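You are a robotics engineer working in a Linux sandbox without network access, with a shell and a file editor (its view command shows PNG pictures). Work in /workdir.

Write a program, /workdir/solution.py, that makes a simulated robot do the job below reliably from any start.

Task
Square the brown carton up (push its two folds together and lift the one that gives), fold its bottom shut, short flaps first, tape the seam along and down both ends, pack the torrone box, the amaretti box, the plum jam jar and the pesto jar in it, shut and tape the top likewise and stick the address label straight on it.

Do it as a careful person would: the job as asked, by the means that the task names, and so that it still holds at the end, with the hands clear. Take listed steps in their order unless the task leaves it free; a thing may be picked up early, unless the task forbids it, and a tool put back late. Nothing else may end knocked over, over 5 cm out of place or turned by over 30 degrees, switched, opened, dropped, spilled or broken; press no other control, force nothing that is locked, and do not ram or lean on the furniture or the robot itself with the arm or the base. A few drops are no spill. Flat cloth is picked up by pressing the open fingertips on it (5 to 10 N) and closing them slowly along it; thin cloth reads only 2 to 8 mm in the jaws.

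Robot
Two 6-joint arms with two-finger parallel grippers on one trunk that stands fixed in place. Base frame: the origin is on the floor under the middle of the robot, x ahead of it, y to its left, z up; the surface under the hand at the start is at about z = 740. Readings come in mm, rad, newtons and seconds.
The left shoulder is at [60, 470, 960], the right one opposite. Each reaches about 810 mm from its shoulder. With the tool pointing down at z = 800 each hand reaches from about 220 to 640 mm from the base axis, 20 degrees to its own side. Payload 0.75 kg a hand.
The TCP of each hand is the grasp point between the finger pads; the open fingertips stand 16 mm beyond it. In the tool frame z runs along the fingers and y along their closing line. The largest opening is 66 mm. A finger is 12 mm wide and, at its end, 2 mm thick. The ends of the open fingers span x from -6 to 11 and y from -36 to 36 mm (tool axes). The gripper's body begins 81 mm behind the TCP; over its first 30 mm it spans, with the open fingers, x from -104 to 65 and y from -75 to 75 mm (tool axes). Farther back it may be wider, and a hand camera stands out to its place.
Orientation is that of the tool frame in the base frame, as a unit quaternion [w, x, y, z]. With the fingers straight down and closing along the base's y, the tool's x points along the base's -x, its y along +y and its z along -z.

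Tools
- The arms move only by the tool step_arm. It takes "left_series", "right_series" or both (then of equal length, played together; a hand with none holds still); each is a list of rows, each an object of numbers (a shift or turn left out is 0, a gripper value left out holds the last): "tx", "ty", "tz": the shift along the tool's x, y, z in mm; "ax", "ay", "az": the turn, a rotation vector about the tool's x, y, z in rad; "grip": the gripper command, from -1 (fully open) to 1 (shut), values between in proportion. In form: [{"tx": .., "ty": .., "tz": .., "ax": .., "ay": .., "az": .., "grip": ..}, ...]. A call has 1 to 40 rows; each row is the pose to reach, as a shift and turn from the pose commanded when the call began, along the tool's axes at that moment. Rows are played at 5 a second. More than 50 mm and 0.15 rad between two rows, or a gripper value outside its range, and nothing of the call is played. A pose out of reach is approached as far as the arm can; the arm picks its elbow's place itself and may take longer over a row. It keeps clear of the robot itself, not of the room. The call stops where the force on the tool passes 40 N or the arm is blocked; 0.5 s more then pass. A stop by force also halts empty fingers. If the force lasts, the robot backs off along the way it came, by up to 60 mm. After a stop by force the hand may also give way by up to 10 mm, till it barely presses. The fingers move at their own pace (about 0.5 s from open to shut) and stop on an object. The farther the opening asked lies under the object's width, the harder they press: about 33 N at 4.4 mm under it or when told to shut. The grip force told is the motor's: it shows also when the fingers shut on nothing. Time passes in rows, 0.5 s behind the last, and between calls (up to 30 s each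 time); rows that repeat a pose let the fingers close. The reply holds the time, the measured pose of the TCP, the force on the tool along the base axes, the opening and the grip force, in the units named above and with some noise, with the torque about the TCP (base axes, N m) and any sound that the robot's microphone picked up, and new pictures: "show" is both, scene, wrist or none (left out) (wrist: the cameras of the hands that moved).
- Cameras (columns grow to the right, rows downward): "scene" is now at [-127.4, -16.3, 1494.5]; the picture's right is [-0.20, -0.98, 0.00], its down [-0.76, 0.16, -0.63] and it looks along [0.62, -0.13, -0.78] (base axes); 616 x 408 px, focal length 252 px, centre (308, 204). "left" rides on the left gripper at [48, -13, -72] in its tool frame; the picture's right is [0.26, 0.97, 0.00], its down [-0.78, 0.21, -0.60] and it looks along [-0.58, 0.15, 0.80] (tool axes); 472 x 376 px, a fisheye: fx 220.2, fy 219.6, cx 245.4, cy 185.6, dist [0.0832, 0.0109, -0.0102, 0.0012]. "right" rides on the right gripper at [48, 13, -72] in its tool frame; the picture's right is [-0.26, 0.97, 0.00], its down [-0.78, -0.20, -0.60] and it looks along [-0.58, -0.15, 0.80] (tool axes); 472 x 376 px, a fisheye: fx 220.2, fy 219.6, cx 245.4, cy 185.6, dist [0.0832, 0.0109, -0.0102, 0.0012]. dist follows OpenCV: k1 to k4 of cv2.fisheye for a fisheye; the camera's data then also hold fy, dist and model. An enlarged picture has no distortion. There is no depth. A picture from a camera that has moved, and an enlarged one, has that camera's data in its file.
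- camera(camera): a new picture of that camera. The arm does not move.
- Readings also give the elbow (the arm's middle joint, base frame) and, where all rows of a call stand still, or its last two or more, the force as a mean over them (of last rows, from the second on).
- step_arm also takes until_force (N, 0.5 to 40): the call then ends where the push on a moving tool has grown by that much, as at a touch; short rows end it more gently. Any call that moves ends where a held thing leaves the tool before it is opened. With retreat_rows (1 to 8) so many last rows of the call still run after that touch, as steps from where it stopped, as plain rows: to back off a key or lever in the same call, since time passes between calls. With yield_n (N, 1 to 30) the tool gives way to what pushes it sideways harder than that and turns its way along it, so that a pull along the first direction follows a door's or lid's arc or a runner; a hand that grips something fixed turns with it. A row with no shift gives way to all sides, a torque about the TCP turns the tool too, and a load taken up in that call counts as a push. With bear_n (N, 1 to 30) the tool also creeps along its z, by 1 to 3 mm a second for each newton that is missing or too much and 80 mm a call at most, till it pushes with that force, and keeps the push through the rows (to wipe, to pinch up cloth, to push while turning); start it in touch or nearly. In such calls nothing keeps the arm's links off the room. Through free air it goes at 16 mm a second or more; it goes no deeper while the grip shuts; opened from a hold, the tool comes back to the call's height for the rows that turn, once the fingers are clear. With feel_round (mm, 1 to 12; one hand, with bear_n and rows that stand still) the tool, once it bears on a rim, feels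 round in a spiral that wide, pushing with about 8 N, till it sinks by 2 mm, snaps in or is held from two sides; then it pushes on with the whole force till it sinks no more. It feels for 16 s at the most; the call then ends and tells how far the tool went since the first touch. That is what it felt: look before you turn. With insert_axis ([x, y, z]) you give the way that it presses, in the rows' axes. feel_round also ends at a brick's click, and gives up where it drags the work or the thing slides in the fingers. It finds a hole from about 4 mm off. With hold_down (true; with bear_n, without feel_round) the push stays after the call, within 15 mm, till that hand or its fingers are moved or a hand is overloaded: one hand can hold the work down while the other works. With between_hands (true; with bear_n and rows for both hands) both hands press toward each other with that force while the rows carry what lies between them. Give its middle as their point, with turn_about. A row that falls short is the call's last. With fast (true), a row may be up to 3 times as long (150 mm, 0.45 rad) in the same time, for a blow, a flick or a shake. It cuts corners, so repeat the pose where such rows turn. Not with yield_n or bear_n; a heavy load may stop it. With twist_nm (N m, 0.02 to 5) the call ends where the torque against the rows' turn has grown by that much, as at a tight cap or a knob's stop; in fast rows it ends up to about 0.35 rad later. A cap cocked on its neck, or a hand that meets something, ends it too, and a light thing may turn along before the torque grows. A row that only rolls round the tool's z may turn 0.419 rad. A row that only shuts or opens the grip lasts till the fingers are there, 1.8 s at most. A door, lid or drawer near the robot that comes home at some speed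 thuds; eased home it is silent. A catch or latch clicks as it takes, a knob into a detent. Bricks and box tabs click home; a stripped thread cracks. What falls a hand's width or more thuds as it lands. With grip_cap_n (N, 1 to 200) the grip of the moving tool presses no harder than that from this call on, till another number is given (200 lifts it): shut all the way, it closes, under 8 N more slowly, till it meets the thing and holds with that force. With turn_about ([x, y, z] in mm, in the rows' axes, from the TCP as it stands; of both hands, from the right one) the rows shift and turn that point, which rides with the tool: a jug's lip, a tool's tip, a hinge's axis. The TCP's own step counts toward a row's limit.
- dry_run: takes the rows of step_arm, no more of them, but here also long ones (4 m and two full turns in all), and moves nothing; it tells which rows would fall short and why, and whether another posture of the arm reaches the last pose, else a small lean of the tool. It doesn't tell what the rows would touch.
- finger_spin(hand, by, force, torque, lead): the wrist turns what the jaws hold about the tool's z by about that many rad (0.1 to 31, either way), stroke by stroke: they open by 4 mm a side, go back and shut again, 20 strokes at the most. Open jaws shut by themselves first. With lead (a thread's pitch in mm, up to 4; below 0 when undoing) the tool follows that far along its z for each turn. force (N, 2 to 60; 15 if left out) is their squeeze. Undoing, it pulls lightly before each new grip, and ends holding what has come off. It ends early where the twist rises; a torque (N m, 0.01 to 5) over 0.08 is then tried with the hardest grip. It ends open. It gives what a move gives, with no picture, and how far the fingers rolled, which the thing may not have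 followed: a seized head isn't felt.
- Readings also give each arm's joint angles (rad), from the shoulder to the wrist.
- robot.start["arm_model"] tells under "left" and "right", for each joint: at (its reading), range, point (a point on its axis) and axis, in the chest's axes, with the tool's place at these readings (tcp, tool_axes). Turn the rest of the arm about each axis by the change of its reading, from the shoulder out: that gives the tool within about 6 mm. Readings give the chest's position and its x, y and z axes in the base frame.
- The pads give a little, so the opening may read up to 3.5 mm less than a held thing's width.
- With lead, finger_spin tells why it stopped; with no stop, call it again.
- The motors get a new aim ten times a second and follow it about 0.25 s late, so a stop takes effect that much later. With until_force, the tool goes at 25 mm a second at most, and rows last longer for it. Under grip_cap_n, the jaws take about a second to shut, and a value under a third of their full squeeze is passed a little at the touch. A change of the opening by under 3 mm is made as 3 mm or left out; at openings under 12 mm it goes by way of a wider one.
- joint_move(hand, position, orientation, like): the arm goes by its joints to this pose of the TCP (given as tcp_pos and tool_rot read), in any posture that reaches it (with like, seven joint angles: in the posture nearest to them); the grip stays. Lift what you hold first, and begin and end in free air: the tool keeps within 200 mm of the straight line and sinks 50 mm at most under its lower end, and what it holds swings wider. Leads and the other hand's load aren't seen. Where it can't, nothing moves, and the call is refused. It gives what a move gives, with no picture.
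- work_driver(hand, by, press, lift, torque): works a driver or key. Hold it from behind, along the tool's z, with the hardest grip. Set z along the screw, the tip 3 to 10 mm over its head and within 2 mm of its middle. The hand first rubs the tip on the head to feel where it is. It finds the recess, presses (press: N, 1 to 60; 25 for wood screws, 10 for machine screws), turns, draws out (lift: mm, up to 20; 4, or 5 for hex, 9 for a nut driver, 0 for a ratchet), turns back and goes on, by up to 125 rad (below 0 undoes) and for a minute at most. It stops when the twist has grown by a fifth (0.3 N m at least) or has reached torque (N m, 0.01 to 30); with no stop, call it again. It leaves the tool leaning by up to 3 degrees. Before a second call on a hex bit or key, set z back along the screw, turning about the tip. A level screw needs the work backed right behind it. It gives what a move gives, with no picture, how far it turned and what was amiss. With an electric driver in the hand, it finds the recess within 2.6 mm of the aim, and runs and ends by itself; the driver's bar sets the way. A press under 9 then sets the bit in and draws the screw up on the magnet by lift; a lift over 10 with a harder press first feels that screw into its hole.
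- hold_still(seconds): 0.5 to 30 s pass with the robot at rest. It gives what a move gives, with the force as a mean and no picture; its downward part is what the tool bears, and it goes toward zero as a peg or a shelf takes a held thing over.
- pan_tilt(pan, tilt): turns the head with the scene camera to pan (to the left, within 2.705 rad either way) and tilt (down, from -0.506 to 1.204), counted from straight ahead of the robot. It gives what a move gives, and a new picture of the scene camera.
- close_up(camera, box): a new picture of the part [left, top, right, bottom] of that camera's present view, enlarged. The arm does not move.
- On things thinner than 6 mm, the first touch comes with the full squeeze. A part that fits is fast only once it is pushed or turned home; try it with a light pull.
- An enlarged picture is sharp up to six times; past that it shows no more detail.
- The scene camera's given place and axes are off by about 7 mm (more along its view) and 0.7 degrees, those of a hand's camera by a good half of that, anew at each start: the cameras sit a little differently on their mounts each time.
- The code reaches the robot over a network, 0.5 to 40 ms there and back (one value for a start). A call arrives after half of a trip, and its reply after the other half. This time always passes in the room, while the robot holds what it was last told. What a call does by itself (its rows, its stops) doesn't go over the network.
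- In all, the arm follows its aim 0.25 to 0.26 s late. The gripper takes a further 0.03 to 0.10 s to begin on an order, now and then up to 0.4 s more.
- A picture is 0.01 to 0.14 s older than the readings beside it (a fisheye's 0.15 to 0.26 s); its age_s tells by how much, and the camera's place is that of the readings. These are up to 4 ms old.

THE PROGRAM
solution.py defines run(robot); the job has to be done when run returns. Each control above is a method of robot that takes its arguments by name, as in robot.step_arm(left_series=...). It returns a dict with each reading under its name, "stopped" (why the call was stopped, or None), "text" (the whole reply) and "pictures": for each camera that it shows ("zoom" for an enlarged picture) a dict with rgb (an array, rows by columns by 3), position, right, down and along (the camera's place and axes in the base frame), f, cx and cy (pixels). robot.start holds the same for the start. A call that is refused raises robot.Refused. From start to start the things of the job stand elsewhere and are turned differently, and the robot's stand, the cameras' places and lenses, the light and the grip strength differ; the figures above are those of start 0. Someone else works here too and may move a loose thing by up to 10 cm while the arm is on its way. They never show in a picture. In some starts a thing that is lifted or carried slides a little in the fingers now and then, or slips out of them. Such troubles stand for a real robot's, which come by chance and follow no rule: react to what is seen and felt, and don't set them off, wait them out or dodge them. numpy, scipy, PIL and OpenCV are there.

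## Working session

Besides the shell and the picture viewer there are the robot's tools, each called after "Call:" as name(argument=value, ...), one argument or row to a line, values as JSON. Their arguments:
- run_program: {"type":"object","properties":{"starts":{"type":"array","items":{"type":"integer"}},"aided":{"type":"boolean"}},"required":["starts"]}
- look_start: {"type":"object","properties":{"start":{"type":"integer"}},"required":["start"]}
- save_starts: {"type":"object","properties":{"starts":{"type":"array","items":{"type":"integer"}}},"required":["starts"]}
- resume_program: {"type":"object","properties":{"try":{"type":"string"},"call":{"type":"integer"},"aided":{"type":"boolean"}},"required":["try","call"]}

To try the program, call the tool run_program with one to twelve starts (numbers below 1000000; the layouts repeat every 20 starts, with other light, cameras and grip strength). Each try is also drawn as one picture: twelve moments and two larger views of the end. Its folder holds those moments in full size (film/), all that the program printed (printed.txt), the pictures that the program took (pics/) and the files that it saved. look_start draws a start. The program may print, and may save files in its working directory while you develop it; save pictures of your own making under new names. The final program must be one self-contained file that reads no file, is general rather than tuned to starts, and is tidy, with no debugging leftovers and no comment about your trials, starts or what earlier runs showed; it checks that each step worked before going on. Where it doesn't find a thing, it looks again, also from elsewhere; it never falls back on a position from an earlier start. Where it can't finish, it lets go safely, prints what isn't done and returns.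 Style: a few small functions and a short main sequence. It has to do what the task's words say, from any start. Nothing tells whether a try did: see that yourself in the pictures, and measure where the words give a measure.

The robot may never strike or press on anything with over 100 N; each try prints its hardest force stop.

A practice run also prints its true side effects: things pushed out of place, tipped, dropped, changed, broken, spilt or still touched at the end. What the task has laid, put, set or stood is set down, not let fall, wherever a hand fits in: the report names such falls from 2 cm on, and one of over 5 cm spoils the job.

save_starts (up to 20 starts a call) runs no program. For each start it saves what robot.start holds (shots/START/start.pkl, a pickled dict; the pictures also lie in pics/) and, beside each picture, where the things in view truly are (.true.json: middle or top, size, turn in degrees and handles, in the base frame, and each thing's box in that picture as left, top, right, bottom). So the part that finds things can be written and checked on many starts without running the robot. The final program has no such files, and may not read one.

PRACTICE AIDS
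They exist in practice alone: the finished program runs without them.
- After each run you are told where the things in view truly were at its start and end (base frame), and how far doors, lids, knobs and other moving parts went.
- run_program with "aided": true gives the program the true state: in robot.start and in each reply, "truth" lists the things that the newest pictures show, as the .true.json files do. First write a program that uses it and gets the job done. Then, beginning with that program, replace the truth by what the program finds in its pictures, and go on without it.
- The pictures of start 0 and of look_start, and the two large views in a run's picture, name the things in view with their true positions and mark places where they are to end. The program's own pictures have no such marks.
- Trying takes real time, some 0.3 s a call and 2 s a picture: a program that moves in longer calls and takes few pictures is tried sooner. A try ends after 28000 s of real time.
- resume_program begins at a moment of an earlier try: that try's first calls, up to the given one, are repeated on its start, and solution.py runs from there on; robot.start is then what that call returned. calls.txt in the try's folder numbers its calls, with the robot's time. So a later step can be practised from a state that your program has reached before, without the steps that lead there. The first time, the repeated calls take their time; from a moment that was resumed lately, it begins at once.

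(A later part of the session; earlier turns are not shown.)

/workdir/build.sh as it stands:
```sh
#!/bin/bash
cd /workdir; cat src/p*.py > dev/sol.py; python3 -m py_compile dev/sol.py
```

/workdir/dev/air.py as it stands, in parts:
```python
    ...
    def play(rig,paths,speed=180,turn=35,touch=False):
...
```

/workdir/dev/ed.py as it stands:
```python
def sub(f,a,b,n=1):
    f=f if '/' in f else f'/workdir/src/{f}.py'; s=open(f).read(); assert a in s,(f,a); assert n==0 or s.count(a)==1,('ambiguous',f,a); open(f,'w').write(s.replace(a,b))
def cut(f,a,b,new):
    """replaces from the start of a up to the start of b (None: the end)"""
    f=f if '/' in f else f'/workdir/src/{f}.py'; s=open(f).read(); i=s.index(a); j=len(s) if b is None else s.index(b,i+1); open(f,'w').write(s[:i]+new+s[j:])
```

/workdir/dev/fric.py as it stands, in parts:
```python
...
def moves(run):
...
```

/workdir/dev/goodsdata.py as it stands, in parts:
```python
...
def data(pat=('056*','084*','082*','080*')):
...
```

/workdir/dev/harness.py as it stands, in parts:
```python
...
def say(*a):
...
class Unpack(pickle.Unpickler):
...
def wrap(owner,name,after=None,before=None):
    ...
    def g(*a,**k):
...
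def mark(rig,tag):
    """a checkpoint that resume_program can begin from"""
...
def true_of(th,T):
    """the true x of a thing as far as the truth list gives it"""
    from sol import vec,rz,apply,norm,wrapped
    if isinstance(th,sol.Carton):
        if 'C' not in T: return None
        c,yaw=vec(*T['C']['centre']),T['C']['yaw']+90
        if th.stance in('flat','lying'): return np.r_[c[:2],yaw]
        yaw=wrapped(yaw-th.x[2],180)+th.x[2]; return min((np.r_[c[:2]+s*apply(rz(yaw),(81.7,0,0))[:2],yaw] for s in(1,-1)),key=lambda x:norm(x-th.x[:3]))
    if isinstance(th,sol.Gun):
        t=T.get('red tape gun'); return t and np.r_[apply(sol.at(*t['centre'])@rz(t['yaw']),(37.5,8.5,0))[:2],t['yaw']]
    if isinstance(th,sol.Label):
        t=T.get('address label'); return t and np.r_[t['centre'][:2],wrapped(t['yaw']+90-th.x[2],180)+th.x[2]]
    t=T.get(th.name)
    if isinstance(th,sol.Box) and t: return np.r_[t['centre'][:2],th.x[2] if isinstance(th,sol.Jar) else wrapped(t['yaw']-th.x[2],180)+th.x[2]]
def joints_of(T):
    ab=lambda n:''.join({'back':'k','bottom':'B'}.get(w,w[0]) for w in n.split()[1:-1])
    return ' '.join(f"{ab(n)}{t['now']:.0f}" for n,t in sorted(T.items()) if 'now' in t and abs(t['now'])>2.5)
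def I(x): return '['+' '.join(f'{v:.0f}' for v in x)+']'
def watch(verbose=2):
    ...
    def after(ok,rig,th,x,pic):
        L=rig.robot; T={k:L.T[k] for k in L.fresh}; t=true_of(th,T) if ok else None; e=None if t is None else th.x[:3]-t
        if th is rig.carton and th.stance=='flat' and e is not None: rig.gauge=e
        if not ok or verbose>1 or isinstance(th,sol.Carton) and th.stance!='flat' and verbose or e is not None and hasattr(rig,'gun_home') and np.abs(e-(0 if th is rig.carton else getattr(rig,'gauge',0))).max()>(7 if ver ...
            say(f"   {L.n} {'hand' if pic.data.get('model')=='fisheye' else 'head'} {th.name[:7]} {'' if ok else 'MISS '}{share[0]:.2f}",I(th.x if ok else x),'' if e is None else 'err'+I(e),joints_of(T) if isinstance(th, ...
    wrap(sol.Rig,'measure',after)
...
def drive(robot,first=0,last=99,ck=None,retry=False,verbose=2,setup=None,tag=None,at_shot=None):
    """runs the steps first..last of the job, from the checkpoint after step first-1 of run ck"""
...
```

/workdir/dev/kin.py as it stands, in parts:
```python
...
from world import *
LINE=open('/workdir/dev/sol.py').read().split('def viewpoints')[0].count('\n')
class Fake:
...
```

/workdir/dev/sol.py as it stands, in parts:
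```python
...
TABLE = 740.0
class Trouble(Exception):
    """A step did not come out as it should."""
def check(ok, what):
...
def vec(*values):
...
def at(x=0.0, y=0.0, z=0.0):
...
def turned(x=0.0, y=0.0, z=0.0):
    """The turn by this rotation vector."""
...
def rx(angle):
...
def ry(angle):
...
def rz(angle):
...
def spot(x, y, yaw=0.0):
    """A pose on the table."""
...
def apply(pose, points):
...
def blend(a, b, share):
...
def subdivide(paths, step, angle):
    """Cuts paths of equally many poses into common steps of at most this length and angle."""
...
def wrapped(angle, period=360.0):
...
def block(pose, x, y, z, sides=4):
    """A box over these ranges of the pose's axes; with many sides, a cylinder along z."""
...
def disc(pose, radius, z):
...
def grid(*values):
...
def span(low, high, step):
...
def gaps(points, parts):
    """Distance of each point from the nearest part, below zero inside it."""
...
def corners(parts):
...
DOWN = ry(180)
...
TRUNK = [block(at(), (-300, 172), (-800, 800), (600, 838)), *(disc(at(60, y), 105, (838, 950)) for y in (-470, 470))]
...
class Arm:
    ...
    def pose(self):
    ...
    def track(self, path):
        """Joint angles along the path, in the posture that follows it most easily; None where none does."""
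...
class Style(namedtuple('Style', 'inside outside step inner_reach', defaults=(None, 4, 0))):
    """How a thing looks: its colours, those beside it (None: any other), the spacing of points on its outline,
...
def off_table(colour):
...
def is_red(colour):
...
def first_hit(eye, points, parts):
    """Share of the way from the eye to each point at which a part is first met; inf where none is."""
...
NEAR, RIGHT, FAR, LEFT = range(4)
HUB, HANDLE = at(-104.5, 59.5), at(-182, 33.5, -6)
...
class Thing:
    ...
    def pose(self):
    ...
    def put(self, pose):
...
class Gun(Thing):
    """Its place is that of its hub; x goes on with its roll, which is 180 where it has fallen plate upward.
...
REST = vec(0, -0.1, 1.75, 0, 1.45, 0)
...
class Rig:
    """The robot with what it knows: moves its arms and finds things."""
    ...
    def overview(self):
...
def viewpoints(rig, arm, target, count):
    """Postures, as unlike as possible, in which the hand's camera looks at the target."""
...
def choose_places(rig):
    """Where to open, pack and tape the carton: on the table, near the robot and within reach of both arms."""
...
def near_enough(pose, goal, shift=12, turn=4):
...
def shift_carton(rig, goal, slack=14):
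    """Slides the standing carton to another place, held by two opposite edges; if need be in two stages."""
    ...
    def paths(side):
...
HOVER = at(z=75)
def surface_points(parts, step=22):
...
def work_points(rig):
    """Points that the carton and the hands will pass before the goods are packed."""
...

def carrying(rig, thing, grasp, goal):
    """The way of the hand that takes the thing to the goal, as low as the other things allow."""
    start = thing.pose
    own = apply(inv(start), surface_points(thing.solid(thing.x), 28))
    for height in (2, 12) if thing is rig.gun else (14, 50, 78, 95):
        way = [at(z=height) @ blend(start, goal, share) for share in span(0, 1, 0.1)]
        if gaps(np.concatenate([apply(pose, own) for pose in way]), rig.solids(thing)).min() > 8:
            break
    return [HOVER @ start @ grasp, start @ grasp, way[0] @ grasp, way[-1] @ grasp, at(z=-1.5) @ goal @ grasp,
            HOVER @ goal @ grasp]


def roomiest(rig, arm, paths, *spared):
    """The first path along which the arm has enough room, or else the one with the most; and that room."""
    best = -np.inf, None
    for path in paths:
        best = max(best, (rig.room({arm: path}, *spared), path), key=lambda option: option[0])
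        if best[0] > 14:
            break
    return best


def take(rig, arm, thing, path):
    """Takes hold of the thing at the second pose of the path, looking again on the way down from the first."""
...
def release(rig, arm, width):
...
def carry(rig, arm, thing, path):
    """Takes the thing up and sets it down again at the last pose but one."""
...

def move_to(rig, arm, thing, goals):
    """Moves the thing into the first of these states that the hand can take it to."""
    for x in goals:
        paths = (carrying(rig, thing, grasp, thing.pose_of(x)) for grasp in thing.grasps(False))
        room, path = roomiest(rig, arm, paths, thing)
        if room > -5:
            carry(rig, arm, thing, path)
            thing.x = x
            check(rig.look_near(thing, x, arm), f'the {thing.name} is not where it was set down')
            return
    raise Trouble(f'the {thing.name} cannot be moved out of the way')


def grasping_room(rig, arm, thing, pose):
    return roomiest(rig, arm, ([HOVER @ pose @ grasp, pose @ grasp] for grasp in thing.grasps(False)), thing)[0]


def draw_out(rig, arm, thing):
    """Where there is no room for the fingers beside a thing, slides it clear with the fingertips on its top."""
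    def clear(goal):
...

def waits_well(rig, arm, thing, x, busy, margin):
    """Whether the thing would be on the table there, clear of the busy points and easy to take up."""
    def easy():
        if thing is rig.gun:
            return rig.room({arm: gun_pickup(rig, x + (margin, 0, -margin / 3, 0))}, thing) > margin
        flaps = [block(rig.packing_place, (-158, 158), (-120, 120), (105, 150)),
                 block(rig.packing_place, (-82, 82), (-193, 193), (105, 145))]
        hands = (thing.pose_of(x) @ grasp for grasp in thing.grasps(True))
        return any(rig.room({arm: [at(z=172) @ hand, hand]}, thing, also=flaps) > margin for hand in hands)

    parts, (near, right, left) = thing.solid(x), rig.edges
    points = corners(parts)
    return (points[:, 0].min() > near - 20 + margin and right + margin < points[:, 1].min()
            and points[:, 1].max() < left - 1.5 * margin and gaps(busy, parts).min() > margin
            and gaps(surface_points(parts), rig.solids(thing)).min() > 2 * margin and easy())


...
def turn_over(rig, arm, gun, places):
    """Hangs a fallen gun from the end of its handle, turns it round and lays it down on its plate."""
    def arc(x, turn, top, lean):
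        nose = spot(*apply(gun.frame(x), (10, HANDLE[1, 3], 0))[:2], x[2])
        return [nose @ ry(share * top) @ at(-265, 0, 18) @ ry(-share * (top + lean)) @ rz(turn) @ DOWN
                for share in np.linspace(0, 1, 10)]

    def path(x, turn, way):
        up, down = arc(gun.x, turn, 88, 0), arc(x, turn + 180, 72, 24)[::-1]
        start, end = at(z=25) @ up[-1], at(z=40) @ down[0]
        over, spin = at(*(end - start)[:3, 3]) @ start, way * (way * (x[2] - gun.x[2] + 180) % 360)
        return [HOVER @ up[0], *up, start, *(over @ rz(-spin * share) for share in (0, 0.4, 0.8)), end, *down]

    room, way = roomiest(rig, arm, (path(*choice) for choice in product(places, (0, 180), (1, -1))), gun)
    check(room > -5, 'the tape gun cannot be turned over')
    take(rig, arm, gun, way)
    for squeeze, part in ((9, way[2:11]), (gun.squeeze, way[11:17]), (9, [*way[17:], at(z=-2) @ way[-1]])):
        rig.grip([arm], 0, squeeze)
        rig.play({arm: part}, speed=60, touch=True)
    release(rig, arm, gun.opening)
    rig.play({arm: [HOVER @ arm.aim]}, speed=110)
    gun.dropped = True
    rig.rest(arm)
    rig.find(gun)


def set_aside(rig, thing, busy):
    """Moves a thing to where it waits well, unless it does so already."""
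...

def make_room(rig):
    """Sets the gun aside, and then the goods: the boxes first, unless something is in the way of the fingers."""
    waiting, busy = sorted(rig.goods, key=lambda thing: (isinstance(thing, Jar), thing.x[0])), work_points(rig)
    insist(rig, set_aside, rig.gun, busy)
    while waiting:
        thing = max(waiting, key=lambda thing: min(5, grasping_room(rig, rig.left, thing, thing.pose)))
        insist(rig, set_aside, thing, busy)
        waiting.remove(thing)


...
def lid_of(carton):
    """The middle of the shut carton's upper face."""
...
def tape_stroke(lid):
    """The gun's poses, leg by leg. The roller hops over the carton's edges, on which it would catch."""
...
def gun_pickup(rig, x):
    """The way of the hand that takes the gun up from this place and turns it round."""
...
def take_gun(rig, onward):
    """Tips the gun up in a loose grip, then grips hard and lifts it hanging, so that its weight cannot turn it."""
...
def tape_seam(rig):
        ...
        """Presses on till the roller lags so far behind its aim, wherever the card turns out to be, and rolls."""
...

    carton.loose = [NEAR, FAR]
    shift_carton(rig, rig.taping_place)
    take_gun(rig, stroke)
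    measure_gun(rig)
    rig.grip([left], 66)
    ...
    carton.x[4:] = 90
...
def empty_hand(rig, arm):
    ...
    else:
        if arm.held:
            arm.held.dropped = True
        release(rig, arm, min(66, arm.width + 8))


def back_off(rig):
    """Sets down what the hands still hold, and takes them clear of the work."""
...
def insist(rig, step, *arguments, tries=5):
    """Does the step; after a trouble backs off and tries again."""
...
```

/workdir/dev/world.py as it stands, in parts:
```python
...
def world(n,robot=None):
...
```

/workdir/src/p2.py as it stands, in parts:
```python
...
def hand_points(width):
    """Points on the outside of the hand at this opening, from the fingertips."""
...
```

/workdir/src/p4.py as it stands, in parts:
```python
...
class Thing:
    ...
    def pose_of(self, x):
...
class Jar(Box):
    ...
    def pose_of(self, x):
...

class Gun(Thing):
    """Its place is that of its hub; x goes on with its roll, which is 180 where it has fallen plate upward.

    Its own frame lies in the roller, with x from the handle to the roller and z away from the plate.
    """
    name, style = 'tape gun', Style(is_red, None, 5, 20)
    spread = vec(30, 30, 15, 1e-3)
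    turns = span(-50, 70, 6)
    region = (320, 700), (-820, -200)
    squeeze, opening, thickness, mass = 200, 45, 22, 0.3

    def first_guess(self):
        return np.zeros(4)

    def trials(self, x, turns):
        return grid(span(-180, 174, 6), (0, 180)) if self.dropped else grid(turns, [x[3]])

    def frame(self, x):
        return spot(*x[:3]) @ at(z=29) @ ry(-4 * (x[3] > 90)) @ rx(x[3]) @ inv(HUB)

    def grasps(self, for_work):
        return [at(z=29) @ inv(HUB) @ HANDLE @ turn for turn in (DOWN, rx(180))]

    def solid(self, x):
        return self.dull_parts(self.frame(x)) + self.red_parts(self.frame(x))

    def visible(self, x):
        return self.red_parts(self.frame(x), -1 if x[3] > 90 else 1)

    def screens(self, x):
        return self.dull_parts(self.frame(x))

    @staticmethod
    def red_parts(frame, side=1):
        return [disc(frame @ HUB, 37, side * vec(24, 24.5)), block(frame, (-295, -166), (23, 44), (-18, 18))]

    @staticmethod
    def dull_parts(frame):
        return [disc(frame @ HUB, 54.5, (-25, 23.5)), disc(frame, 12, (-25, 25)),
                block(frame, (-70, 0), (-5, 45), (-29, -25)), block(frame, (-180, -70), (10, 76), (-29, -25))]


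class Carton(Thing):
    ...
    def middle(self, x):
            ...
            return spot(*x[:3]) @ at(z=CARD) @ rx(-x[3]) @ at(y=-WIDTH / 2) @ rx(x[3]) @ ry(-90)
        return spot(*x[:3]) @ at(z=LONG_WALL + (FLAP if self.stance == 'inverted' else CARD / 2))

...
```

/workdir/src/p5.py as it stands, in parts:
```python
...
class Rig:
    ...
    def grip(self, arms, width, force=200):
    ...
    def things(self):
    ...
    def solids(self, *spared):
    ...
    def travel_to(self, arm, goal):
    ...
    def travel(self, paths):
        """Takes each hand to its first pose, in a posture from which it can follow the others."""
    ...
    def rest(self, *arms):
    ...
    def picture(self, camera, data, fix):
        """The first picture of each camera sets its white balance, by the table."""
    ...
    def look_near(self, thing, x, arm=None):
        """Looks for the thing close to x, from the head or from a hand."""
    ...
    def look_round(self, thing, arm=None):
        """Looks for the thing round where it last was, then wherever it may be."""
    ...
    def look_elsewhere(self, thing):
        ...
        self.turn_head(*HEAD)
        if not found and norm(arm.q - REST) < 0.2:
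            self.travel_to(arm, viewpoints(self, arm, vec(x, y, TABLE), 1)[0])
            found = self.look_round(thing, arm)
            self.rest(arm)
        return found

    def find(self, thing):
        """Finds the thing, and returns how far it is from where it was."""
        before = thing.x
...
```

View /workdir/v/a.png

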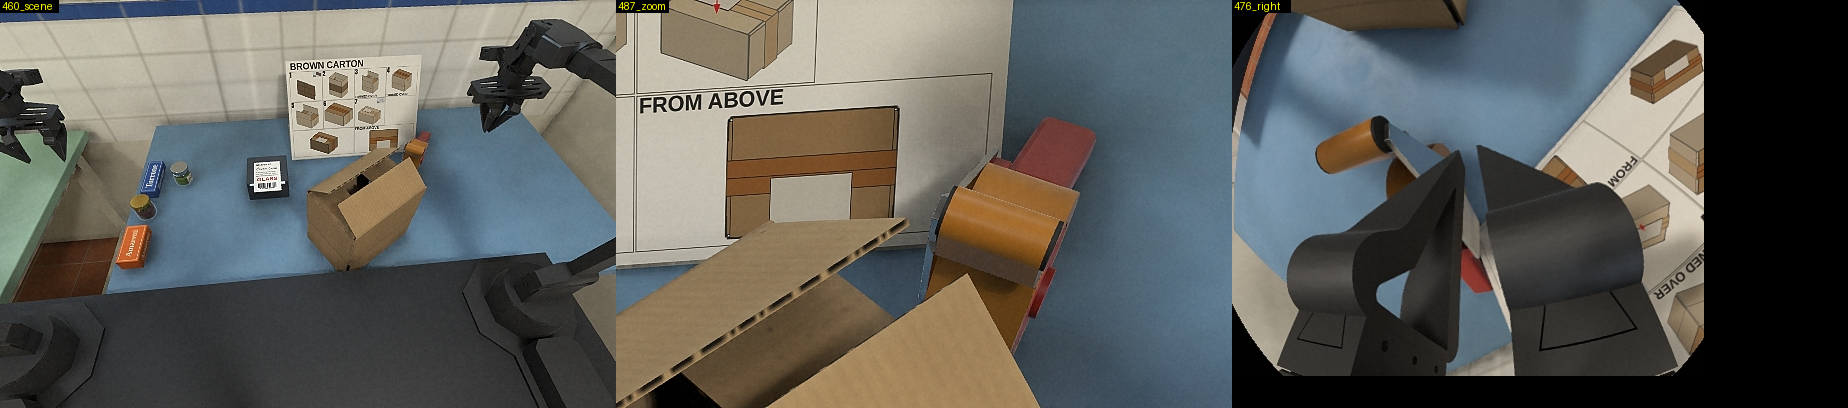

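```bash
cd /workdir; cp -r src state/src_094; cat > /tmp/e.py <<'EOF'
import sys; sys.path.insert(0,'/workdir/dev')
from ed import *
cut('p4','class Gun(Thing):','    @staticmethod\n    def dull_parts','''class Gun(Thing):
    """Its place is that of its hub; x goes on with its roll: 0 on its plate, 180 plate upward, else on edge.

    Its own frame lies in the roller, with x from the handle to the roller and z away from the plate.
    resting gives for each roll the height of the hub and the pitch.
    """
    name, style = 'tape gun', Style(is_red, None, 5, 20)
    spread = vec(30, 30, 15, 1e-3)
    turns = span(-50, 70, 6)
    region = (240, 740), (-880, -120)
    resting = {0: (29, 0), 90: (58.7, 6.8), 180: (29, 4), 270: (54.5, 21.2)}
    squeeze, opening, mass = 200, 45, 0.3

    def first_guess(self):
        return np.zeros(4)

    @property
    def thickness(self):
        return 36 if round(self.x[3]) % 180 else 22

    def trials(self, x, turns):
        return grid(span(-180, 174, 6), self.resting) if self.dropped else grid(turns, [x[3]])

    def frame(self, x):
        height, pitch = self.resting[round(x[3])]
        return spot(*x[:3]) @ at(z=height) @ ry(-pitch) @ rx(x[3]) @ inv(HUB)

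    def grasps(self, for_work):
        frame = inv(self.pose) @ self.frame(self.x)
        hands = (at(*apply(frame, (x, HANDLE[1, 3], 0)) + (0, 0, -6)) @ ry(lean) @ rz(turn) @ DOWN
                 for lean, x, turn in grid((0, -25, 25), (-182, -225), (0, 180)))
        return [hand for hand in hands if gaps(apply(hand, hand_points(66)), self.dull_parts(frame)).min() > 3]

    def solid(self, x):
        return self.dull_parts(self.frame(x)) + self.red_parts(self.frame(x), (-1, 1))

    def visible(self, x):
        return self.red_parts(self.frame(x), {0: [1], 180: [-1]}.get(round(x[3]), []))

    def screens(self, x):
        return self.dull_parts(self.frame(x))

    def merit(self, x, picture):
        """How well the picture agrees with where the gun would show red, where dull and where not at all."""
        frame = self.frame(x)
        points = apply(frame, grid(span(-330, 40, 9), span(-40, 140, 9), (-25, 25)))
        red, dull = (first_hit(picture.eye, points, parts)
                     for parts in (self.red_parts(frame, (-1, 1)), self.dull_parts(frame)))
        colours = picture.colours(points[None])[0]
        shared, either = (np.sum(join(red < dull, is_red(colours))) for join in (np.logical_and, np.logical_or))
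        return shared / either + np.mean(off_table(colours[dull < red]))

    @staticmethod
    def red_parts(frame, sides=(1,)):
        return [*(disc(frame @ HUB, 37, side * vec(24, 24.5)) for side in sides),
                block(frame, (-295, -166), (23, 44), (-18, 18))]

''')
sub('p5','''        if not found and norm(arm.q - REST) < 0.2:
            self.travel_to(arm, viewpoints(self, arm, vec(x, y, TABLE), 1)[0])
            found = self.look_round(thing, arm)
            self.rest(arm)
        return found
''','''        if not found and norm(arm.q - REST) < 0.2:
            for q in viewpoints(self, arm, vec(x, y, TABLE), 3):
                if not found:
                    self.travel_to(arm, q)
                    found = self.look_round(thing, arm)
            self.rest(arm)
        return found
''')
cut('p8','def carrying(','def roomiest(','''def lifted_way(rig, thing, goal):
    """The poses of the thing on its way to the goal, as low as the other things allow; None where they bar it."""
    own = apply(inv(thing.pose), surface_points(thing.solid(thing.x), 28))
    for height in (2, 12) if thing is rig.gun else (14, 50, 78, 95):
        way = [at(z=height) @ blend(thing.pose, goal, share) for share in span(0, 1, 0.05)]
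        room = [gaps(apply(pose, own), rig.solids(thing)).min() for pose in way]
        if min(room) > 8:
            return way
    return way if min(room) > min(room[0], 8) - 3 else None


''')
cut('p8','def move_to(','def grasping_room(','''def move_to(rig, arm, thing, goals):
    """Moves the thing into the first of these states that the hand can take it to."""
    for x in goals:
        start, goal = thing.pose, thing.pose_of(x)
        way = lifted_way(rig, thing, goal)
        poses = way and [HOVER @ start, start, way[0], way[-1], at(z=-1.5) @ goal, HOVER @ goal]
        room, path = roomiest(rig, arm, ([pose @ grasp for pose in poses] for grasp in thing.grasps(False) if way), thing)
        if room > -5:
            carry(rig, arm, thing, path)
            thing.x = x
            check(rig.look_near(thing, x, arm), f'the {thing.name} is not where it was set down')
            return
    raise Trouble(f'the {thing.name} cannot be moved out of the way')


''')
cut('p8','def waits_well(','def make_room(','''def stands_clear(rig, thing, x, busy, margin):
    """Whether the thing would be on the table in this state, clear of the busy points and of the other things."""
    parts, (near, right, left) = thing.solid(x), rig.edges
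    points = corners(parts)
    return (points[:, 0].min() > near - 20 + margin and right + margin < points[:, 1].min()
            and points[:, 1].max() < left - 1.5 * margin and gaps(busy, parts).min() > margin
            and gaps(surface_points(parts), rig.solids(thing)).min() > 2 * margin)


def set_aside(rig, thing, busy):
    """Stands one of the goods where it is clear of the work and easy to take up, unless it stands so already."""
    arm = rig.left
    flaps = [block(rig.packing_place, (-158, 158), (-120, 120), (105, 150)),
             block(rig.packing_place, (-82, 82), (-193, 193), (105, 145))]

    def waits_well(x, margin=14):
        hands = (thing.pose_of(x) @ grasp for grasp in thing.grasps(True))
        return stands_clear(rig, thing, x, busy, margin) and any(
            rig.room({arm: [at(z=172) @ hand, hand]}, thing, also=flaps) > margin for hand in hands)

    rig.find(thing)
    places = grid(span(250, 580, 15), span(190, 460, 15), *(([0], [0]) if isinstance(thing, Jar) else ([0, 90],)))
    if thing.fallen:
        stand_up(rig, arm, thing, list(islice(filter(waits_well, sorted(
            places, key=lambda x: norm(x[:2] - thing.x[:2]))), 4)))
    if not waits_well(thing.x, 6):
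        draw_out(rig, arm, thing)
        move_to(rig, arm, thing, filter(waits_well, sorted(places, key=lambda x: -x[1] - 0.3 * x[0])))


def stand_up(rig, arm, jar, places):
    """Stands a fallen jar up again; where the hand has no room for that, lays it down another way first."""
    goals = [np.r_[x[:2], yaw, tilt] for tilt in (0, 90) for x in places for yaw in (90, 0, -90, 180)]
    for _ in range(2):
        if jar.fallen:
            move_to(rig, arm, jar, goals)
    check(not jar.fallen, f'the {jar.name} lies on its side')


def drag_gun(rig, goals):
    """Drags the gun into one of these states; where it has no room to turn on the way, in stages."""
    gun = rig.gun
    for _ in range(4):
        move_to(rig, rig.right, gun, (np.r_[x[:2], gun.x[2] + share * wrapped(x[2] - gun.x[2]), x[3]]
                                      for share in (1, 0.5, 0) for x in goals))
        if any(near_enough(gun.pose, gun.pose_of(x), 25, 15) for x in goals):
            return
    raise Trouble('the tape gun cannot be dragged clear')


def turning_over(gun, x):
    """Ways of the hand that hang the gun from the end of its handle, turn it round and lay it down on its plate."""
    def arc(roll, turn, top, lean):
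        nose = spot(*apply(gun.frame(np.r_[x[:3], roll]), (10, HANDLE[1, 3], 0))[:2], x[2])
        return [nose @ ry(share * top) @ at(-265, 0, 18) @ ry(-share * (top + lean)) @ rz(turn) @ DOWN
                for share in np.linspace(0, 1, 10)]

    for turn, spin in product((0, 180), (180, -180)):
        up, down = arc(180, turn, 88, 0), arc(0, turn + 180, 72, 24)[::-1]
        start, end = at(z=25) @ up[-1], at(z=40) @ down[0]
        over = at(*(end - start)[:3, 3]) @ start
        yield [HOVER @ up[0], *up, start, *(over @ rz(-spin * share) for share in (0, 0.4, 0.8)), end, *down]


def toppling(gun, x):
    """Ways of a shut hand that pushes the gun at the top of its roll, so that it tips from its edge onto its plate."""
    toward = np.sin(np.radians(x[3]))
    for turn in (0, 180):
        yield [spot(*x[:3]) @ at(0, y * toward, z) @ rz(turn) @ DOWN
               for y, z in ((-60, 150), (-60, 92), (35, 92), (35, 150))]


def set_gun_right(rig, places):
    """Drags a fallen gun to where there is room to bring it back onto its plate, at one of these places."""
    arm, gun, roll = rig.right, rig.gun, round(rig.gun.x[3])
    toward, ways = np.sin(np.radians(roll)), turning_over if roll == 180 else toppling
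    starts = (np.r_[apply(spot(*x[:3]), (0, -80 * toward, 0))[:2], x[2] - toward * gun.resting[roll][1], roll]
              for x in places)
    drag_gun(rig, [x for x in starts if stands_clear(rig, gun, x, corners(TRUNK), 10)
                   and roomiest(rig, arm, ways(gun, x), gun)[0] > 8])
    room, way = roomiest(rig, arm, ways(gun, gun.x), gun)
    check(room > -5, 'the tape gun cannot be set right')
    if roll == 180:
        take(rig, arm, gun, way)
        for squeeze, part in ((9, way[2:11]), (gun.squeeze, way[11:17]), (9, [*way[17:], at(z=-2) @ way[-1]])):
            rig.grip([arm], 0, squeeze)
            rig.play({arm: part}, speed=60, touch=True)
        release(rig, arm, gun.opening)
        rig.play({arm: [HOVER @ arm.aim]}, speed=110)
    else:
        rig.grip([arm], 0)
        rig.travel({arm: way})
        rig.play({arm: way[1:]}, speed=50)
    gun.dropped = True
    rig.rest(arm)
    rig.find(gun)
    check(not gun.fallen, 'the tape gun lies the wrong way up')


def park_gun(rig, busy):
    """Lays the gun where it is clear of the work and easy to take up, unless it lies so already."""
    arm, gun = rig.right, rig.gun

    def waits_well(x, margin=14):
        return stands_clear(rig, gun, x, busy, margin) and rig.room(
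            {arm: gun_pickup(rig, x + (margin, 0, -margin / 3, 0))}, gun) > margin

    def places():
        return list(filter(waits_well, sorted(grid(span(430, 550, 30), span(-860, -520, 20), (0, 15), [0]),
                                              key=lambda x: norm(x - gun.x))))

    rig.find(gun)
    if gun.fallen:
        set_gun_right(rig, places())
    if not waits_well(gun.x, 6):
        drag_gun(rig, places())


''')
sub('p8','insist(rig, set_aside, rig.gun, busy)','insist(rig, park_gun, busy)')
sub('p9','''    rig.find(gun)
    if gun.fallen or rig.room({arm: gun_pickup(rig, gun.x)}, gun) < 0:
        set_aside(rig, gun, corners(rig.carton.solid(rig.carton.x)))
    gun.in_hand''','''    rig.find(gun)
    gun.in_hand''')
sub('p9','''    carton.loose = [NEAR, FAR]
    shift_carton(rig, rig.taping_place)
''','''    insist(rig, park_gun, apply(rig.taping_place, grid(span(-90, 90, 15), span(-125, 125, 15), [20])))
    carton.loose = [NEAR, FAR]
    shift_carton(rig, rig.taping_place)
''')
sub('p9','''        if arm.held:
            arm.held.dropped = True
''','''        if arm.held:
            arm.held.dropped = True
        if arm.held is rig.gun:
            rig.gun.put(arm.pose)
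''')
EOF
python3 /tmp/e.py; ./build.sh; cat kin.sh; cat dev/kin.py; cat dev/world.py | head -70
```

```text
#!/bin/bash
cd /workdir; ./build.sh; cd dev; (python3 kin.py 1 2 3 6 9 > /tmp/s1 2>&1 & python3 kin.py 11 12 16 18 19 > /tmp/s2 2>&1; wait); cat /tmp/s1 /tmp/s2 | cut -c1-400
"""python3 dev/kin.py LAYOUT.. : plays the job on a purely kinematic robot, and tells clearances and failures"""
from world import *
LINE=open('/workdir/dev/sol.py').read().split('def viewpoints')[0].count('\n')
class Fake:
    class Refused(Exception): pass
    joint=0
    def __init__(s,n):
        s.start=pickle.load(open(f'/workdir/shots/{n}/start.pkl','rb')); s.arm={h:Arm(h,s.start) for h in('left','right')}; s.t=0; s.n=0; s.near={}
    def reply(s):
        r={'stopped':None,'time':s.t}; s.n+=1
        for h,a in s.arm.items(): r.update({h+'_joint angles':np.insert(a.q,2,0),h+'_gripper_width':a.width})
        return r
    def watch(s,h):
        rig=s.rig; a=getattr(rig,h); a.q=s.arm[h].q; a.width=s.arm[h].width; P,t=a.body(a.q); o=rig.other(a); o.q=s.arm[o.name].q
        if not s.joint: s.near[h[0]+':bend']=min(s.near.get(h[0]+':bend',(1e9,0)),(abs(a.q[4])*50,next((f.lineno for f in traceback.extract_stack()[::-1] if f.filename.endswith('sol.py') and f.lineno>LINE),0)))
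        for name,parts in [('trunk',TRUNK),('table',[TABLE_TOP]),('arm',o.parts())]+[(th.name[:6],th.solid(th.x)) for th in rig.things() if th is not rig.carton]:
            k=h[0]+':'+name; s.near[k]=min(s.near.get(k,(1e9,0)),((gaps(P,parts)-t).min(),next((f.lineno for f in traceback.extract_stack()[::-1] if f.filename.endswith('sol.py') and f.lineno>LINE),0)))
    def step_arm(s,**k):
        R={h:k[h+'_series'] for h in s.arm if h+'_series' in k}; n=len(next(iter(R.values()))); assert n<=40 and all(len(r)==n for r in R.values())
        base={h:s.arm[h].tcp(s.arm[h].command) for h in R}; last={h:np.zeros(6) for h in R}
        for i in range(n):
            for h in R:
                a=s.arm[h]; r=R[h][i]; a.mass,a.load=getattr(s.rig,h).mass,getattr(s.rig,h).load; l=last[h]
                v=last[h]=vec(*[r.get(x,0) for x in('tx','ty','tz','ax','ay','az')]); assert norm((v-l)[:3])<=50 and norm(difference(turned(*np.degrees(v[3:])),turned(*np.degrees(l[3:])))[1])<=8.59,('row too long',v-l)
                if 'grip' in r: a.width=33*(1-r['grip']); a.width=s.grab(h) if a.width<1 else a.width; continue
                q=a.joints_for(base[h]@at(*v[:3])@turned(*np.degrees(v[3:]))@TIP,a.command); assert q is not None,'out of reach'
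                a.command=q; a.q=np.clip(a.q,q-a.lead(q,1),q-a.lead(q,-1))
            if i%3==0 or i==n-1: [s.watch(h) for h in R]
        s.t+=n/5+.7; return s.reply()
    def grab(s,h):
        p=s.arm[h].pose[:3,3]
        for th in (s.rig.gun,*s.rig.goods):
            if th.x is not None and gaps(p[None],th.solid(th.x))[0]<0: return th.thickness-1
        return 0
    def joint_move(s,hand,position,orientation,like):
        a=s.arm[hand]; a.command=vec(*like)[JOINTS]; a.q=a.command-a.lead(a.command,0); s.t+=2.5; s.joint=1; s.watch(hand); s.joint=0; return s.reply()
    def hold_still(s,seconds): s.t+=seconds; return s.reply()
def fake_find(s,t):
    if t is s.carton and t.stance=='lying': t.x[3]=33 if t.x[3]<12 else 33.5 if t.x[3]==33 else 88
    return 0
Rig.find=fake_find; Rig.look_near=lambda *a:True; sol.measure_gun=lambda rig:0
Rig.find=fake_find
for name in ('check_label','on_feeder'): setattr(sol,name,lambda *a:0)
sol.tape_contrast=lambda *a:1
class P: colours=lambda s,p:p*0+1
Rig.zoom=Rig.hand_view=lambda *a:P()
def lenient(ok,what):
    if not any(w in what for w in('give','do not hold')): check(ok,what)
sol.check=lenient
for n in map(int,sys.argv[1:]):
    F=Fake(n); rig=F.rig=world(n,F); rig.gun_home=rig.gun.x; choose_places(rig); rig.rest(); t0=time.time(); out=[]
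    for k,(name,step,*a) in enumerate(job(rig)[2:],2):
        F.near={}; t=F.t
        try: step(rig,*a)
        except (Trouble,AssertionError) as e: out.append(f'FAIL {k} {name}: {e} @'+' '.join(f'{f.name}:{f.lineno}' for f in traceback.extract_tb(e.__traceback__)[1:-1])); break
        own=a[0].name[:6] if a and isinstance(a[0],Thing) else 'tape g' if 'tape' in name else 'label' if 'label' in name else ''
        low=' '.join(f'{c}={v:.0f}@{l}' for c,(v,l) in F.near.items() if (v<-10 and 'tape' not in name if 'table' in c else v<8) and c[2:]!=own)
        if low and k>1: out.append(f'[{k} {low}]')
        if k==5 and 'V' in os.environ: out.append(str([th.x[:3].round().astype(int).tolist() for th in (rig.gun,*rig.goods)]).replace(' ',''))
    print(n,f'sim {F.t:.0f}s {F.n} calls cpu {time.time()-t0:.0f}s',' '.join(out),flush=True)
"""a rig with the true layout of a surveyed start, for offline checks"""
import sys; sys.path[:0]=['/workdir/dev']
from harness import *
from sol import *
def world(n,robot=None):
    if robot is None: robot=type('R',(),{'start':pickle.load(open(f'/workdir/shots/{n}/start.pkl','rb'))})
    rig=Rig(robot); W=pickle.load(open('/workdir/state/worlds.pkl','rb'))[n]
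    for th,x in zip((rig.carton,rig.leaflet,rig.gun,rig.label,*rig.goods),W['x']): th.x=np.r_[x,0] if isinstance(th,(Jar,Gun)) and len(x)==3 else x.copy()
    rig.edges=W['edges']; return rig
if __name__=='__main__':
    W={}
    for n in (1,2,3,6,9,11,12,16,18,19):
        F=sorted(glob.glob(f'/workdir/runs/056_start{n}/shots/*.pkl')); S=[shot(f) for f in F[:2]+F[28:]]; rig=S[-1]['rig'] if len(S)>2 else S[1]['rig']
        new=Rig(type('R',(),{'start':pickle.load(open(f'/workdir/shots/{n}/start.pkl','rb'))})); new.arms=new.left,new.right=rig.arms
        ov=S[2 if len(S)>2 else 1]['pic']; new.overview=lambda:ov; new.turn_head=lambda *a:0; new.zoom=lambda P,m:ov
        ths=(new.carton,new.leaflet,new.gun,new.label,*new.goods)
        for th in ths: new.find(th)
        W[n]={'x':[th.x for th in ths],'edges':table_edges(new)}; print(n,np.array(W[n]['edges']),[th.x[:3].round().astype(int).tolist() for th in ths[1:4]])
    pickle.dump(W,open('/workdir/state/worlds.pkl','wb'))
```

```bash
cd /workdir; cat > dev/droptest.py <<'EOF'
"""python3 dev/droptest.py seed count : recovery of a gun dropped at random, on a kinematic robot"""
import sys; A=sys.argv[1:]; sys.argv=sys.argv[:1]
from kin import *
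rng=np.random.default_rng(int(A[0])); moves=[]
def find(s,t):
    if t is s.gun and t.dropped:
        r=round(t.x[3]); w=np.sin(np.radians(r)); t.x=np.r_[apply(spot(*t.x[:3]),(0,80*w,0))[:2],t.x[2]+w*t.resting[r][1],0]; t.dropped=False
    return 0
Rig.find=find; wrap(sol,'carry',before=lambda rig,arm,th,path:moves.append(I(th.x)))
for i in range(int(A[1])):
    n=rng.choice([1,2,3,6,9,11,12,16,18,19]); F=Fake(n); rig=F.rig=world(n,F); choose_places(rig); c,g=rig.carton,rig.gun
    for th in rig.goods: th.x=None
    c.stance=rng.choice(['inverted','upright']); c.x=np.r_[rig.taping_place[:2,3],34,90,49,90,49,90]
    while True:
        g.x=np.r_[rng.uniform((260,-720,-180),(620,-330,180)),rng.choice([0,0,180,180,90,270])]
        if gaps(surface_points(g.solid(g.x),12),rig.solids(g)+TRUNK).min()>1 and corners(g.solid(g.x))[:,0].min()>rig.edges[0]-40: break
    x0=g.x.copy(); rig.rest(); t0=time.time(); F.near={}; moves.clear(); out='ok'
    try: park_gun(rig,apply(rig.taping_place,grid(span(-90,90,15),span(-125,125,15),[20])))
    except (Trouble,AssertionError) as e: out=f'FAIL {e} @'+' '.join(f'{f.name}:{f.lineno}' for f in traceback.extract_tb(e.__traceback__)[1:-1])
    low=' '.join(f'{c}={v:.0f}@{l}' for c,(v,l) in F.near.items() if (v<-10 if 'table' in c else v<4) and c[2:]!='tape g')
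    print(n,c.stance[:3],I(x0),len(moves),I(g.x),f'{time.time()-t0:.0f}s',out,low,flush=True)
EOF
cd dev; (timeout 550 python3 droptest.py 1 14 > /tmp/s1 2>&1 & timeout 550 python3 droptest.py 2 14 > /tmp/s2 2>&1; wait); cat /tmp/s1 /tmp/s2 | cut -c1-220
```

```text
9 upr [602 -664 162 0] 0 [602 -664 162 0] 27s FAIL the tape gun cannot be moved out of the way @park_gun:1784 drag_gun:1712 
6 upr [558 -560 18 180] 1 [460 -560 15 0] 14s ok r:trunk=-86@1755
1 inv [531 -510 -61 180] 1 [460 -520 15 0] 9s ok r:trunk=-88@1755
16 inv [423 -668 -35 0] 1 [430 -660 0 0] 6s ok 
19 inv [455 -612 -122 0] 1 [460 -620 0 0] 6s ok 
19 inv [302 -477 100 180] 1 [430 -520 15 0] 12s ok r:trunk=-91@1755 r:leafle=-1@1754
6 upr [590 -705 10 270] 1 [517 -687 15 0] 6s ok r:table=-18@1609
9 inv [491 -387 33 0] 0 [491 -387 33 0] 0s ok 
18 inv [562 -521 4 270] 1 [547 -507 15 0] 5s ok r:table=-18@1609
16 inv [430 -613 -177 270] 2 [460 -620 -360 0] 12s ok r:table=-18@1609
12 inv [561 -610 -103 90] 1 [529 -618 15 0] 7s ok 
12 upr [550 -344 -126 0] 1 [460 -740 0 0] 8s ok 
9 inv [412 -490 -171 270] 2 [430 -600 -360 0] 11s ok r:table=-18@1609
9 upr [591 -398 139 0] 1 [490 -520 15 0] 5s ok r:leafle=-3@1589
18 inv [367 -402 -147 180] 1 [460 -520 15 0] 10s ok r:trunk=-88@1755
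12 upr [328 -698 -81 90] 1 [439 -701 0 0] 8s ok 
3 upr [462 -661 -24 90] 1 [469 -661 -0 0] 9s ok 
12 upr [401 -647 -55 180] 1 [430 -640 0 0] 14s ok r:trunk=-91@1755
11 upr [539 -596 153 270] 2 [520 -620 15 0] 12s ok r:table=-18@1609
3 inv [510 -678 -142 270] 2 [490 -680 -0 0] 14s ok r:table=-18@1609
3 inv [505 -389 52 270] 1 [517 -507 15 0] 7s ok r:table=-18@1609
9 inv [446 -489 130 0] 0 [446 -489 130 0] 0s ok 
9 inv [481 -397 -1 270] 1 [517 -507 15 0] 6s ok r:table=-17@1609
1 upr [331 -653 -115 90] 1 [439 -658 15 0] 5s ok 
12 inv [422 -529 43 180] 1 [430 -520 15 0] 12s ok r:trunk=-91@1755
11 inv [530 -496 42 270] 1 [517 -587 15 0] 5s ok r:table=-18@1609
2 upr [607 -632 68 270] 2 [520 -600 15 0] 13s ok r:table=-18@1609
11 inv [300 -698 173 90] 1 [439 -698 15 0] 6s ok r:trunk=-0@1607
```

```bash
cd /workdir; sed -n '1589p;1607,1609p;1754,1755p' dev/sol.py; cat > /tmp/e.py <<'EOF'
import sys; sys.path.insert(0,'/workdir/dev')
from ed import *
sub('p8','''(np.r_[x[:2], gun.x[2] + share * wrapped(x[2] - gun.x[2]), x[3]]
                                      for share in (1, 0.5, 0) for x in goals))''','''(x + (0, 0, share * wrapped(gun.x[2] - x[2]), 0)
                                      for share in (0, 0.5, 1) for x in goals))''')
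sub('p8','def park_gun(rig, busy):','def park_gun(rig):')
sub('p8','stands_clear(rig, gun, x, busy, margin) and','stands_clear(rig, gun, x, rig.busy, margin) and')
sub('p8','''    waiting, busy = sorted(rig.goods, key=lambda thing: (isinstance(thing, Jar), thing.x[0])), work_points(rig)
    insist(rig, park_gun, busy)
''','''    waiting = sorted(rig.goods, key=lambda thing: (isinstance(thing, Jar), thing.x[0]))
    rig.busy = work_points(rig)
    insist(rig, park_gun)
''')
sub('p8','insist(rig, set_aside, thing, busy)','insist(rig, set_aside, thing, rig.busy)')
sub('p9','insist(rig, park_gun, apply(rig.taping_place, grid(span(-90, 90, 15), span(-125, 125, 15), [20])))','insist(rig, park_gun)')
sub('/workdir/dev/droptest.py','park_gun(rig,apply(rig.taping_place,grid(span(-90,90,15),span(-125,125,15),[20])))','park_gun(rig)')
sub('/workdir/dev/droptest.py','choose_places(rig);','choose_places(rig); rig.busy=work_points(rig);')
sub('/workdir/dev/droptest.py',"v<-10 if 'table' in c else v<4","v<-20 if 'table' in c else -70<v<4")
EOF
python3 /tmp/e.py; ./build.sh; cat > /tmp/t.py <<'EOF'
import sys; sys.path.insert(0,'/workdir/dev')
from world import *
rig=world(9); choose_places(rig); g=rig.gun; c=rig.carton; c.stance='upright'; c.x=np.r_[rig.taping_place[:2,3],34,90,49,90,49,90]
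for roll in (0,90,180,270):
    g.x=vec(602,-664,162,roll); print(roll)
    for h in g.grasps(False): print('  ',I(h[:3,3]),I(100*h[:3,2]),I(100*h[:3,0]),'%.0f'%rig.room({rig.right:[HOVER@g.pose@h,g.pose@h]},g),end=';')
    print()
EOF
python3 /tmp/t.py
```

```text
        rig.reach({arm: [at(z=height) @ grasp]}, speed=70)
    rig.reach({arm: path[3:-2]}, speed=130)
    rig.reach({arm: [at(z=min(8, path[-3][2, 3] - path[-2][2, 3])) @ path[-2]]}, speed=90)
    rig.play({arm: [path[-2]]}, speed=25, touch=True)
            rig.grip([arm], 0, squeeze)
            rig.play({arm: part}, speed=60, touch=True)
0
   [-77 -26 23] [0 0 -100] [-100 0 -0] -inf;   [-77 -26 23] [-0 0 -100] [100 -0 -0] -inf;   [-120 -26 23] [0 0 -100] [-100 0 -0] -inf;   [-120 -26 23] [-0 0 -100] [100 -0 -0] -inf;   [-77 -26 23] [42 0 -91] [-91 0 -42] -inf;   [-77 -26 23] [42 0 -91] [91 -0 42] -inf;   [-120 -26 23] [42 0 -91] [-91 0 -42] -inf;   [-120 -26 23] [42 0 -91] [91 -0 42] -inf;   [-120 -26 23] [-42 0 -91] [-91 0 42] -inf;   [-120 -26 23] [-42 0 -91] [91 -0 -42] -inf;
90
   [-74 -0 18] [0 0 -100] [-100 0 -0] -inf;   [-117 -0 13] [0 0 -100] [-100 0 -0] -inf;   [-117 -0 13] [-0 0 -100] [100 -0 -0] -inf;   [-74 -0 18] [42 0 -91] [-91 0 -42] -inf;   [-74 -0 18] [42 0 -91] [91 -0 42] -inf;   [-117 -0 13] [42 0 -91] [-91 0 -42] -inf;   [-117 -0 13] [42 0 -91] [91 -0 42] -inf;
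180
   [-120 26 15] [0 0 -100] [-100 0 -0] -inf;   [-120 26 15] [-0 0 -100] [100 -0 -0] -inf;   [-77 26 18] [42 0 -91] [91 -0 42] -inf;   [-120 26 15] [42 0 -91] [-91 0 -42] -inf;   [-120 26 15] [42 0 -91] [91 -0 42] -inf;   [-120 26 15] [-42 0 -91] [91 -0 -42] -inf;
270
   [-82 -0 45] [0 0 -100] [-100 0 -0] -inf;   [-82 -0 45] [-0 0 -100] [100 -0 -0] -inf;   [-122 0 29] [0 0 -100] [-100 0 -0] -inf;   [-122 0 29] [-0 0 -100] [100 -0 -0] -inf;   [-82 -0 45] [42 0 -91] [-91 0 -42] -inf;   [-82 -0 45] [42 0 -91] [91 -0 42] -inf;   [-122 0 29] [42 0 -91] [-91 0 -42] -inf;   [-122 0 29] [42 0 -91] [91 -0 42] -inf;
```

```bash
cd /workdir; cat > /tmp/e.py <<'EOF'
import sys; sys.path.insert(0,'/workdir/dev')
from ed import *
sub('/workdir/dev/harness.py',"""        t=T.get('red tape gun'); return t and np.r_[apply(sol.at(*t['centre'])@rz(t['yaw']),(37.5,8.5,0))[:2],t['yaw']]
""","""        t=T.get('red tape gun'); return t and gun_state(t)[:3]
""")
sub('/workdir/dev/harness.py',"def joints_of(T):",'''def gun_state(t):
    """the gun's true x, and how far the truth's points are from that resting pose"""
    g=sol.Gun(); P=sol.vec(t['centre'],t['handles'][0]); O=[]
    for r in g.resting:
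        Q=sol.apply(g.frame(sol.vec(0,0,t['yaw'],r)),[(-142,51,0),(-235.4,34,0)]); s=(P-Q)[0,:2]; O.append(np.r_[s,t['yaw'],r,np.abs(Q+np.r_[s,0]-P).max()])
    return min(O,key=lambda o:o[4])
def joints_of(T):''')
sub('/workdir/dev/harness.py',"e=None if t is None else th.x[:3]-t\n","e=None if t is None else th.x[:3]-t\n        if e is not None: e[2]=sol.wrapped(e[2])\n        if th is rig.gun and 'red tape gun' in T and (th.fallen or not ok or sol.Gun.spread is None or gun_state(T['red tape gun'])[3:].max()>6): return say(f\"   {L.n} {'hand' if pic.data.get('model')=='fisheye' else 'head'} gun {'' if ok else 'MISS '}{share[0]:.2f}\",I(th.x if ok else x),'true',I(gun_state(T['red tape gun'])))\n")
EOF
python3 /tmp/e.py; cat > dev/drops.py <<'EOF'
import sys; sys.path.insert(0,'/workdir/dev')
from harness import *
from sol import *
def drop(rig,rng):
    arm,gun=rig.right,rig.gun; f=Rig.play
    def play(rig,paths,speed=180,turn=35,touch=False):
        if speed==110 and turn==30:
            Rig.play=f; way=subdivide([[arm.aim,*paths[arm]]],20,15)[0]; k=rng.integers(1,len(way)); say('  drop at',k,'of',len(way))
            end=way[k]@turned(*rng.uniform(-20,20,3)); f(rig,{arm:way[:k]+([end] if arm.track(way[:k]+[end]) is not None else [])},speed,turn); rig.grip([arm],50); rig.grip([arm],0); raise Trouble('dropped')
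        return f(rig,paths,speed,turn,touch)
    Rig.play=play
    try: take_gun(rig,lambda:{arm:[p@inv(gun.in_hand) for leg in tape_stroke(lid_of(rig.carton)).values() for p in leg]})
    finally: Rig.play=f
def loop(rig,count,first=0):
    rng=np.random.default_rng(int(abs(rig.carton.x[0])*1000))
    for i in range(first,count):
        try: insist(rig,park_gun); insist(rig,shift_carton,rig.taping_place)
        except Exception as e: say(f'FAIL {i} {repr(e)[:90]} call {rig.robot.n} @'+' '.join(f'{f.name}:{f.lineno}' for f in traceback.extract_tb(e.__traceback__)[1:])); rig.overview(); return
        if i==count-1: return
        try: drop(rig,rng)
        except Trouble: sol.back_off(rig)
        mark(rig,f'd{i}')
def run(robot):
    rig=drive(robot,0,7,verbose=0,retry=True); loop(rig,7)
EOF
cp dev/drops.py solution.py; ./kin.sh
```

```text
1 sim 1029s 472 calls cpu 23s [2 r:tape g=-0@1590 l:label=4@1606 l:torron=-1@1590 l:plum j=-0@1590 l:pesto =-0@1590] [21 l:bend=8@2097]
2 sim 1066s 492 calls cpu 25s [2 r:tape g=-5@1598 l:label=8@1607 l:torron=-1@1590 l:amaret=-6@1663 l:plum j=-0@1590 l:pesto =-0@1590] [8 l:label=4@1458] [10 l:trunk=5@1512] [20 l:label=4@1458]
3 sim 1053s 489 calls cpu 20s [2 r:tape g=-0@1590 l:torron=-1@1590 l:amaret=-6@1663 l:plum j=-0@1590 l:pesto =-0@1590] [10 l:trunk=5@1512]
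6 sim 1053s 487 calls cpu 22s [2 r:tape g=-0@1590 l:torron=-1@1590 l:amaret=-1@1590 l:plum j=-0@1590 l:pesto =-0@1590] [10 l:trunk=5@1512]
9 sim 1049s 487 calls cpu 21s [2 r:tape g=-0@1590 l:torron=-1@1590 l:amaret=-6@1663 l:plum j=-0@1590 l:pesto =-0@1590] [10 l:trunk=5@1512]
11 sim 1061s 489 calls cpu 28s [2 r:tape g=-0@1590 l:trunk=8@1589 l:label=-1@1607 l:torron=-1@1590 l:amaret=-1@1590 l:plum j=-0@1590 l:pesto =-0@1590] [8 l:label=4@1458] [9 l:label=4@1248] [10 l:trunk=5@1512] [20 l:label=-1@2030] [21 l:trunk=0@2062]
12 sim 1043s 482 calls cpu 20s [2 r:tape g=-0@1590 l:bend=3@1598 l:label=3@1589 l:torron=-1@1590 l:amaret=-1@1590 l:plum j=-0@1590 l:pesto =-0@1590]
16 sim 1045s 483 calls cpu 20s [2 r:tape g=-0@1590 l:torron=-1@1590 l:amaret=-1@1590 l:plum j=-0@1590 l:pesto =-0@1590] [10 l:trunk=5@1512]
18 sim 1062s 491 calls cpu 23s [2 r:tape g=-0@1590 l:label=3@1663 l:torron=-1@1590 l:amaret=-6@1663 l:plum j=-0@1590 l:pesto =-0@1590]
19 sim 1054s 487 calls cpu 21s [2 r:tape g=-0@1590 l:label=4@1663 l:torron=-1@1590 l:amaret=-6@1663 l:plum j=-0@1590 l:pesto =-0@1590] [3 l:label=4@1277] [8 l:label=4@1458] [9 l:label=4@1461] [10 l:trunk=5@1512] [20 l:label=4@2034]
```

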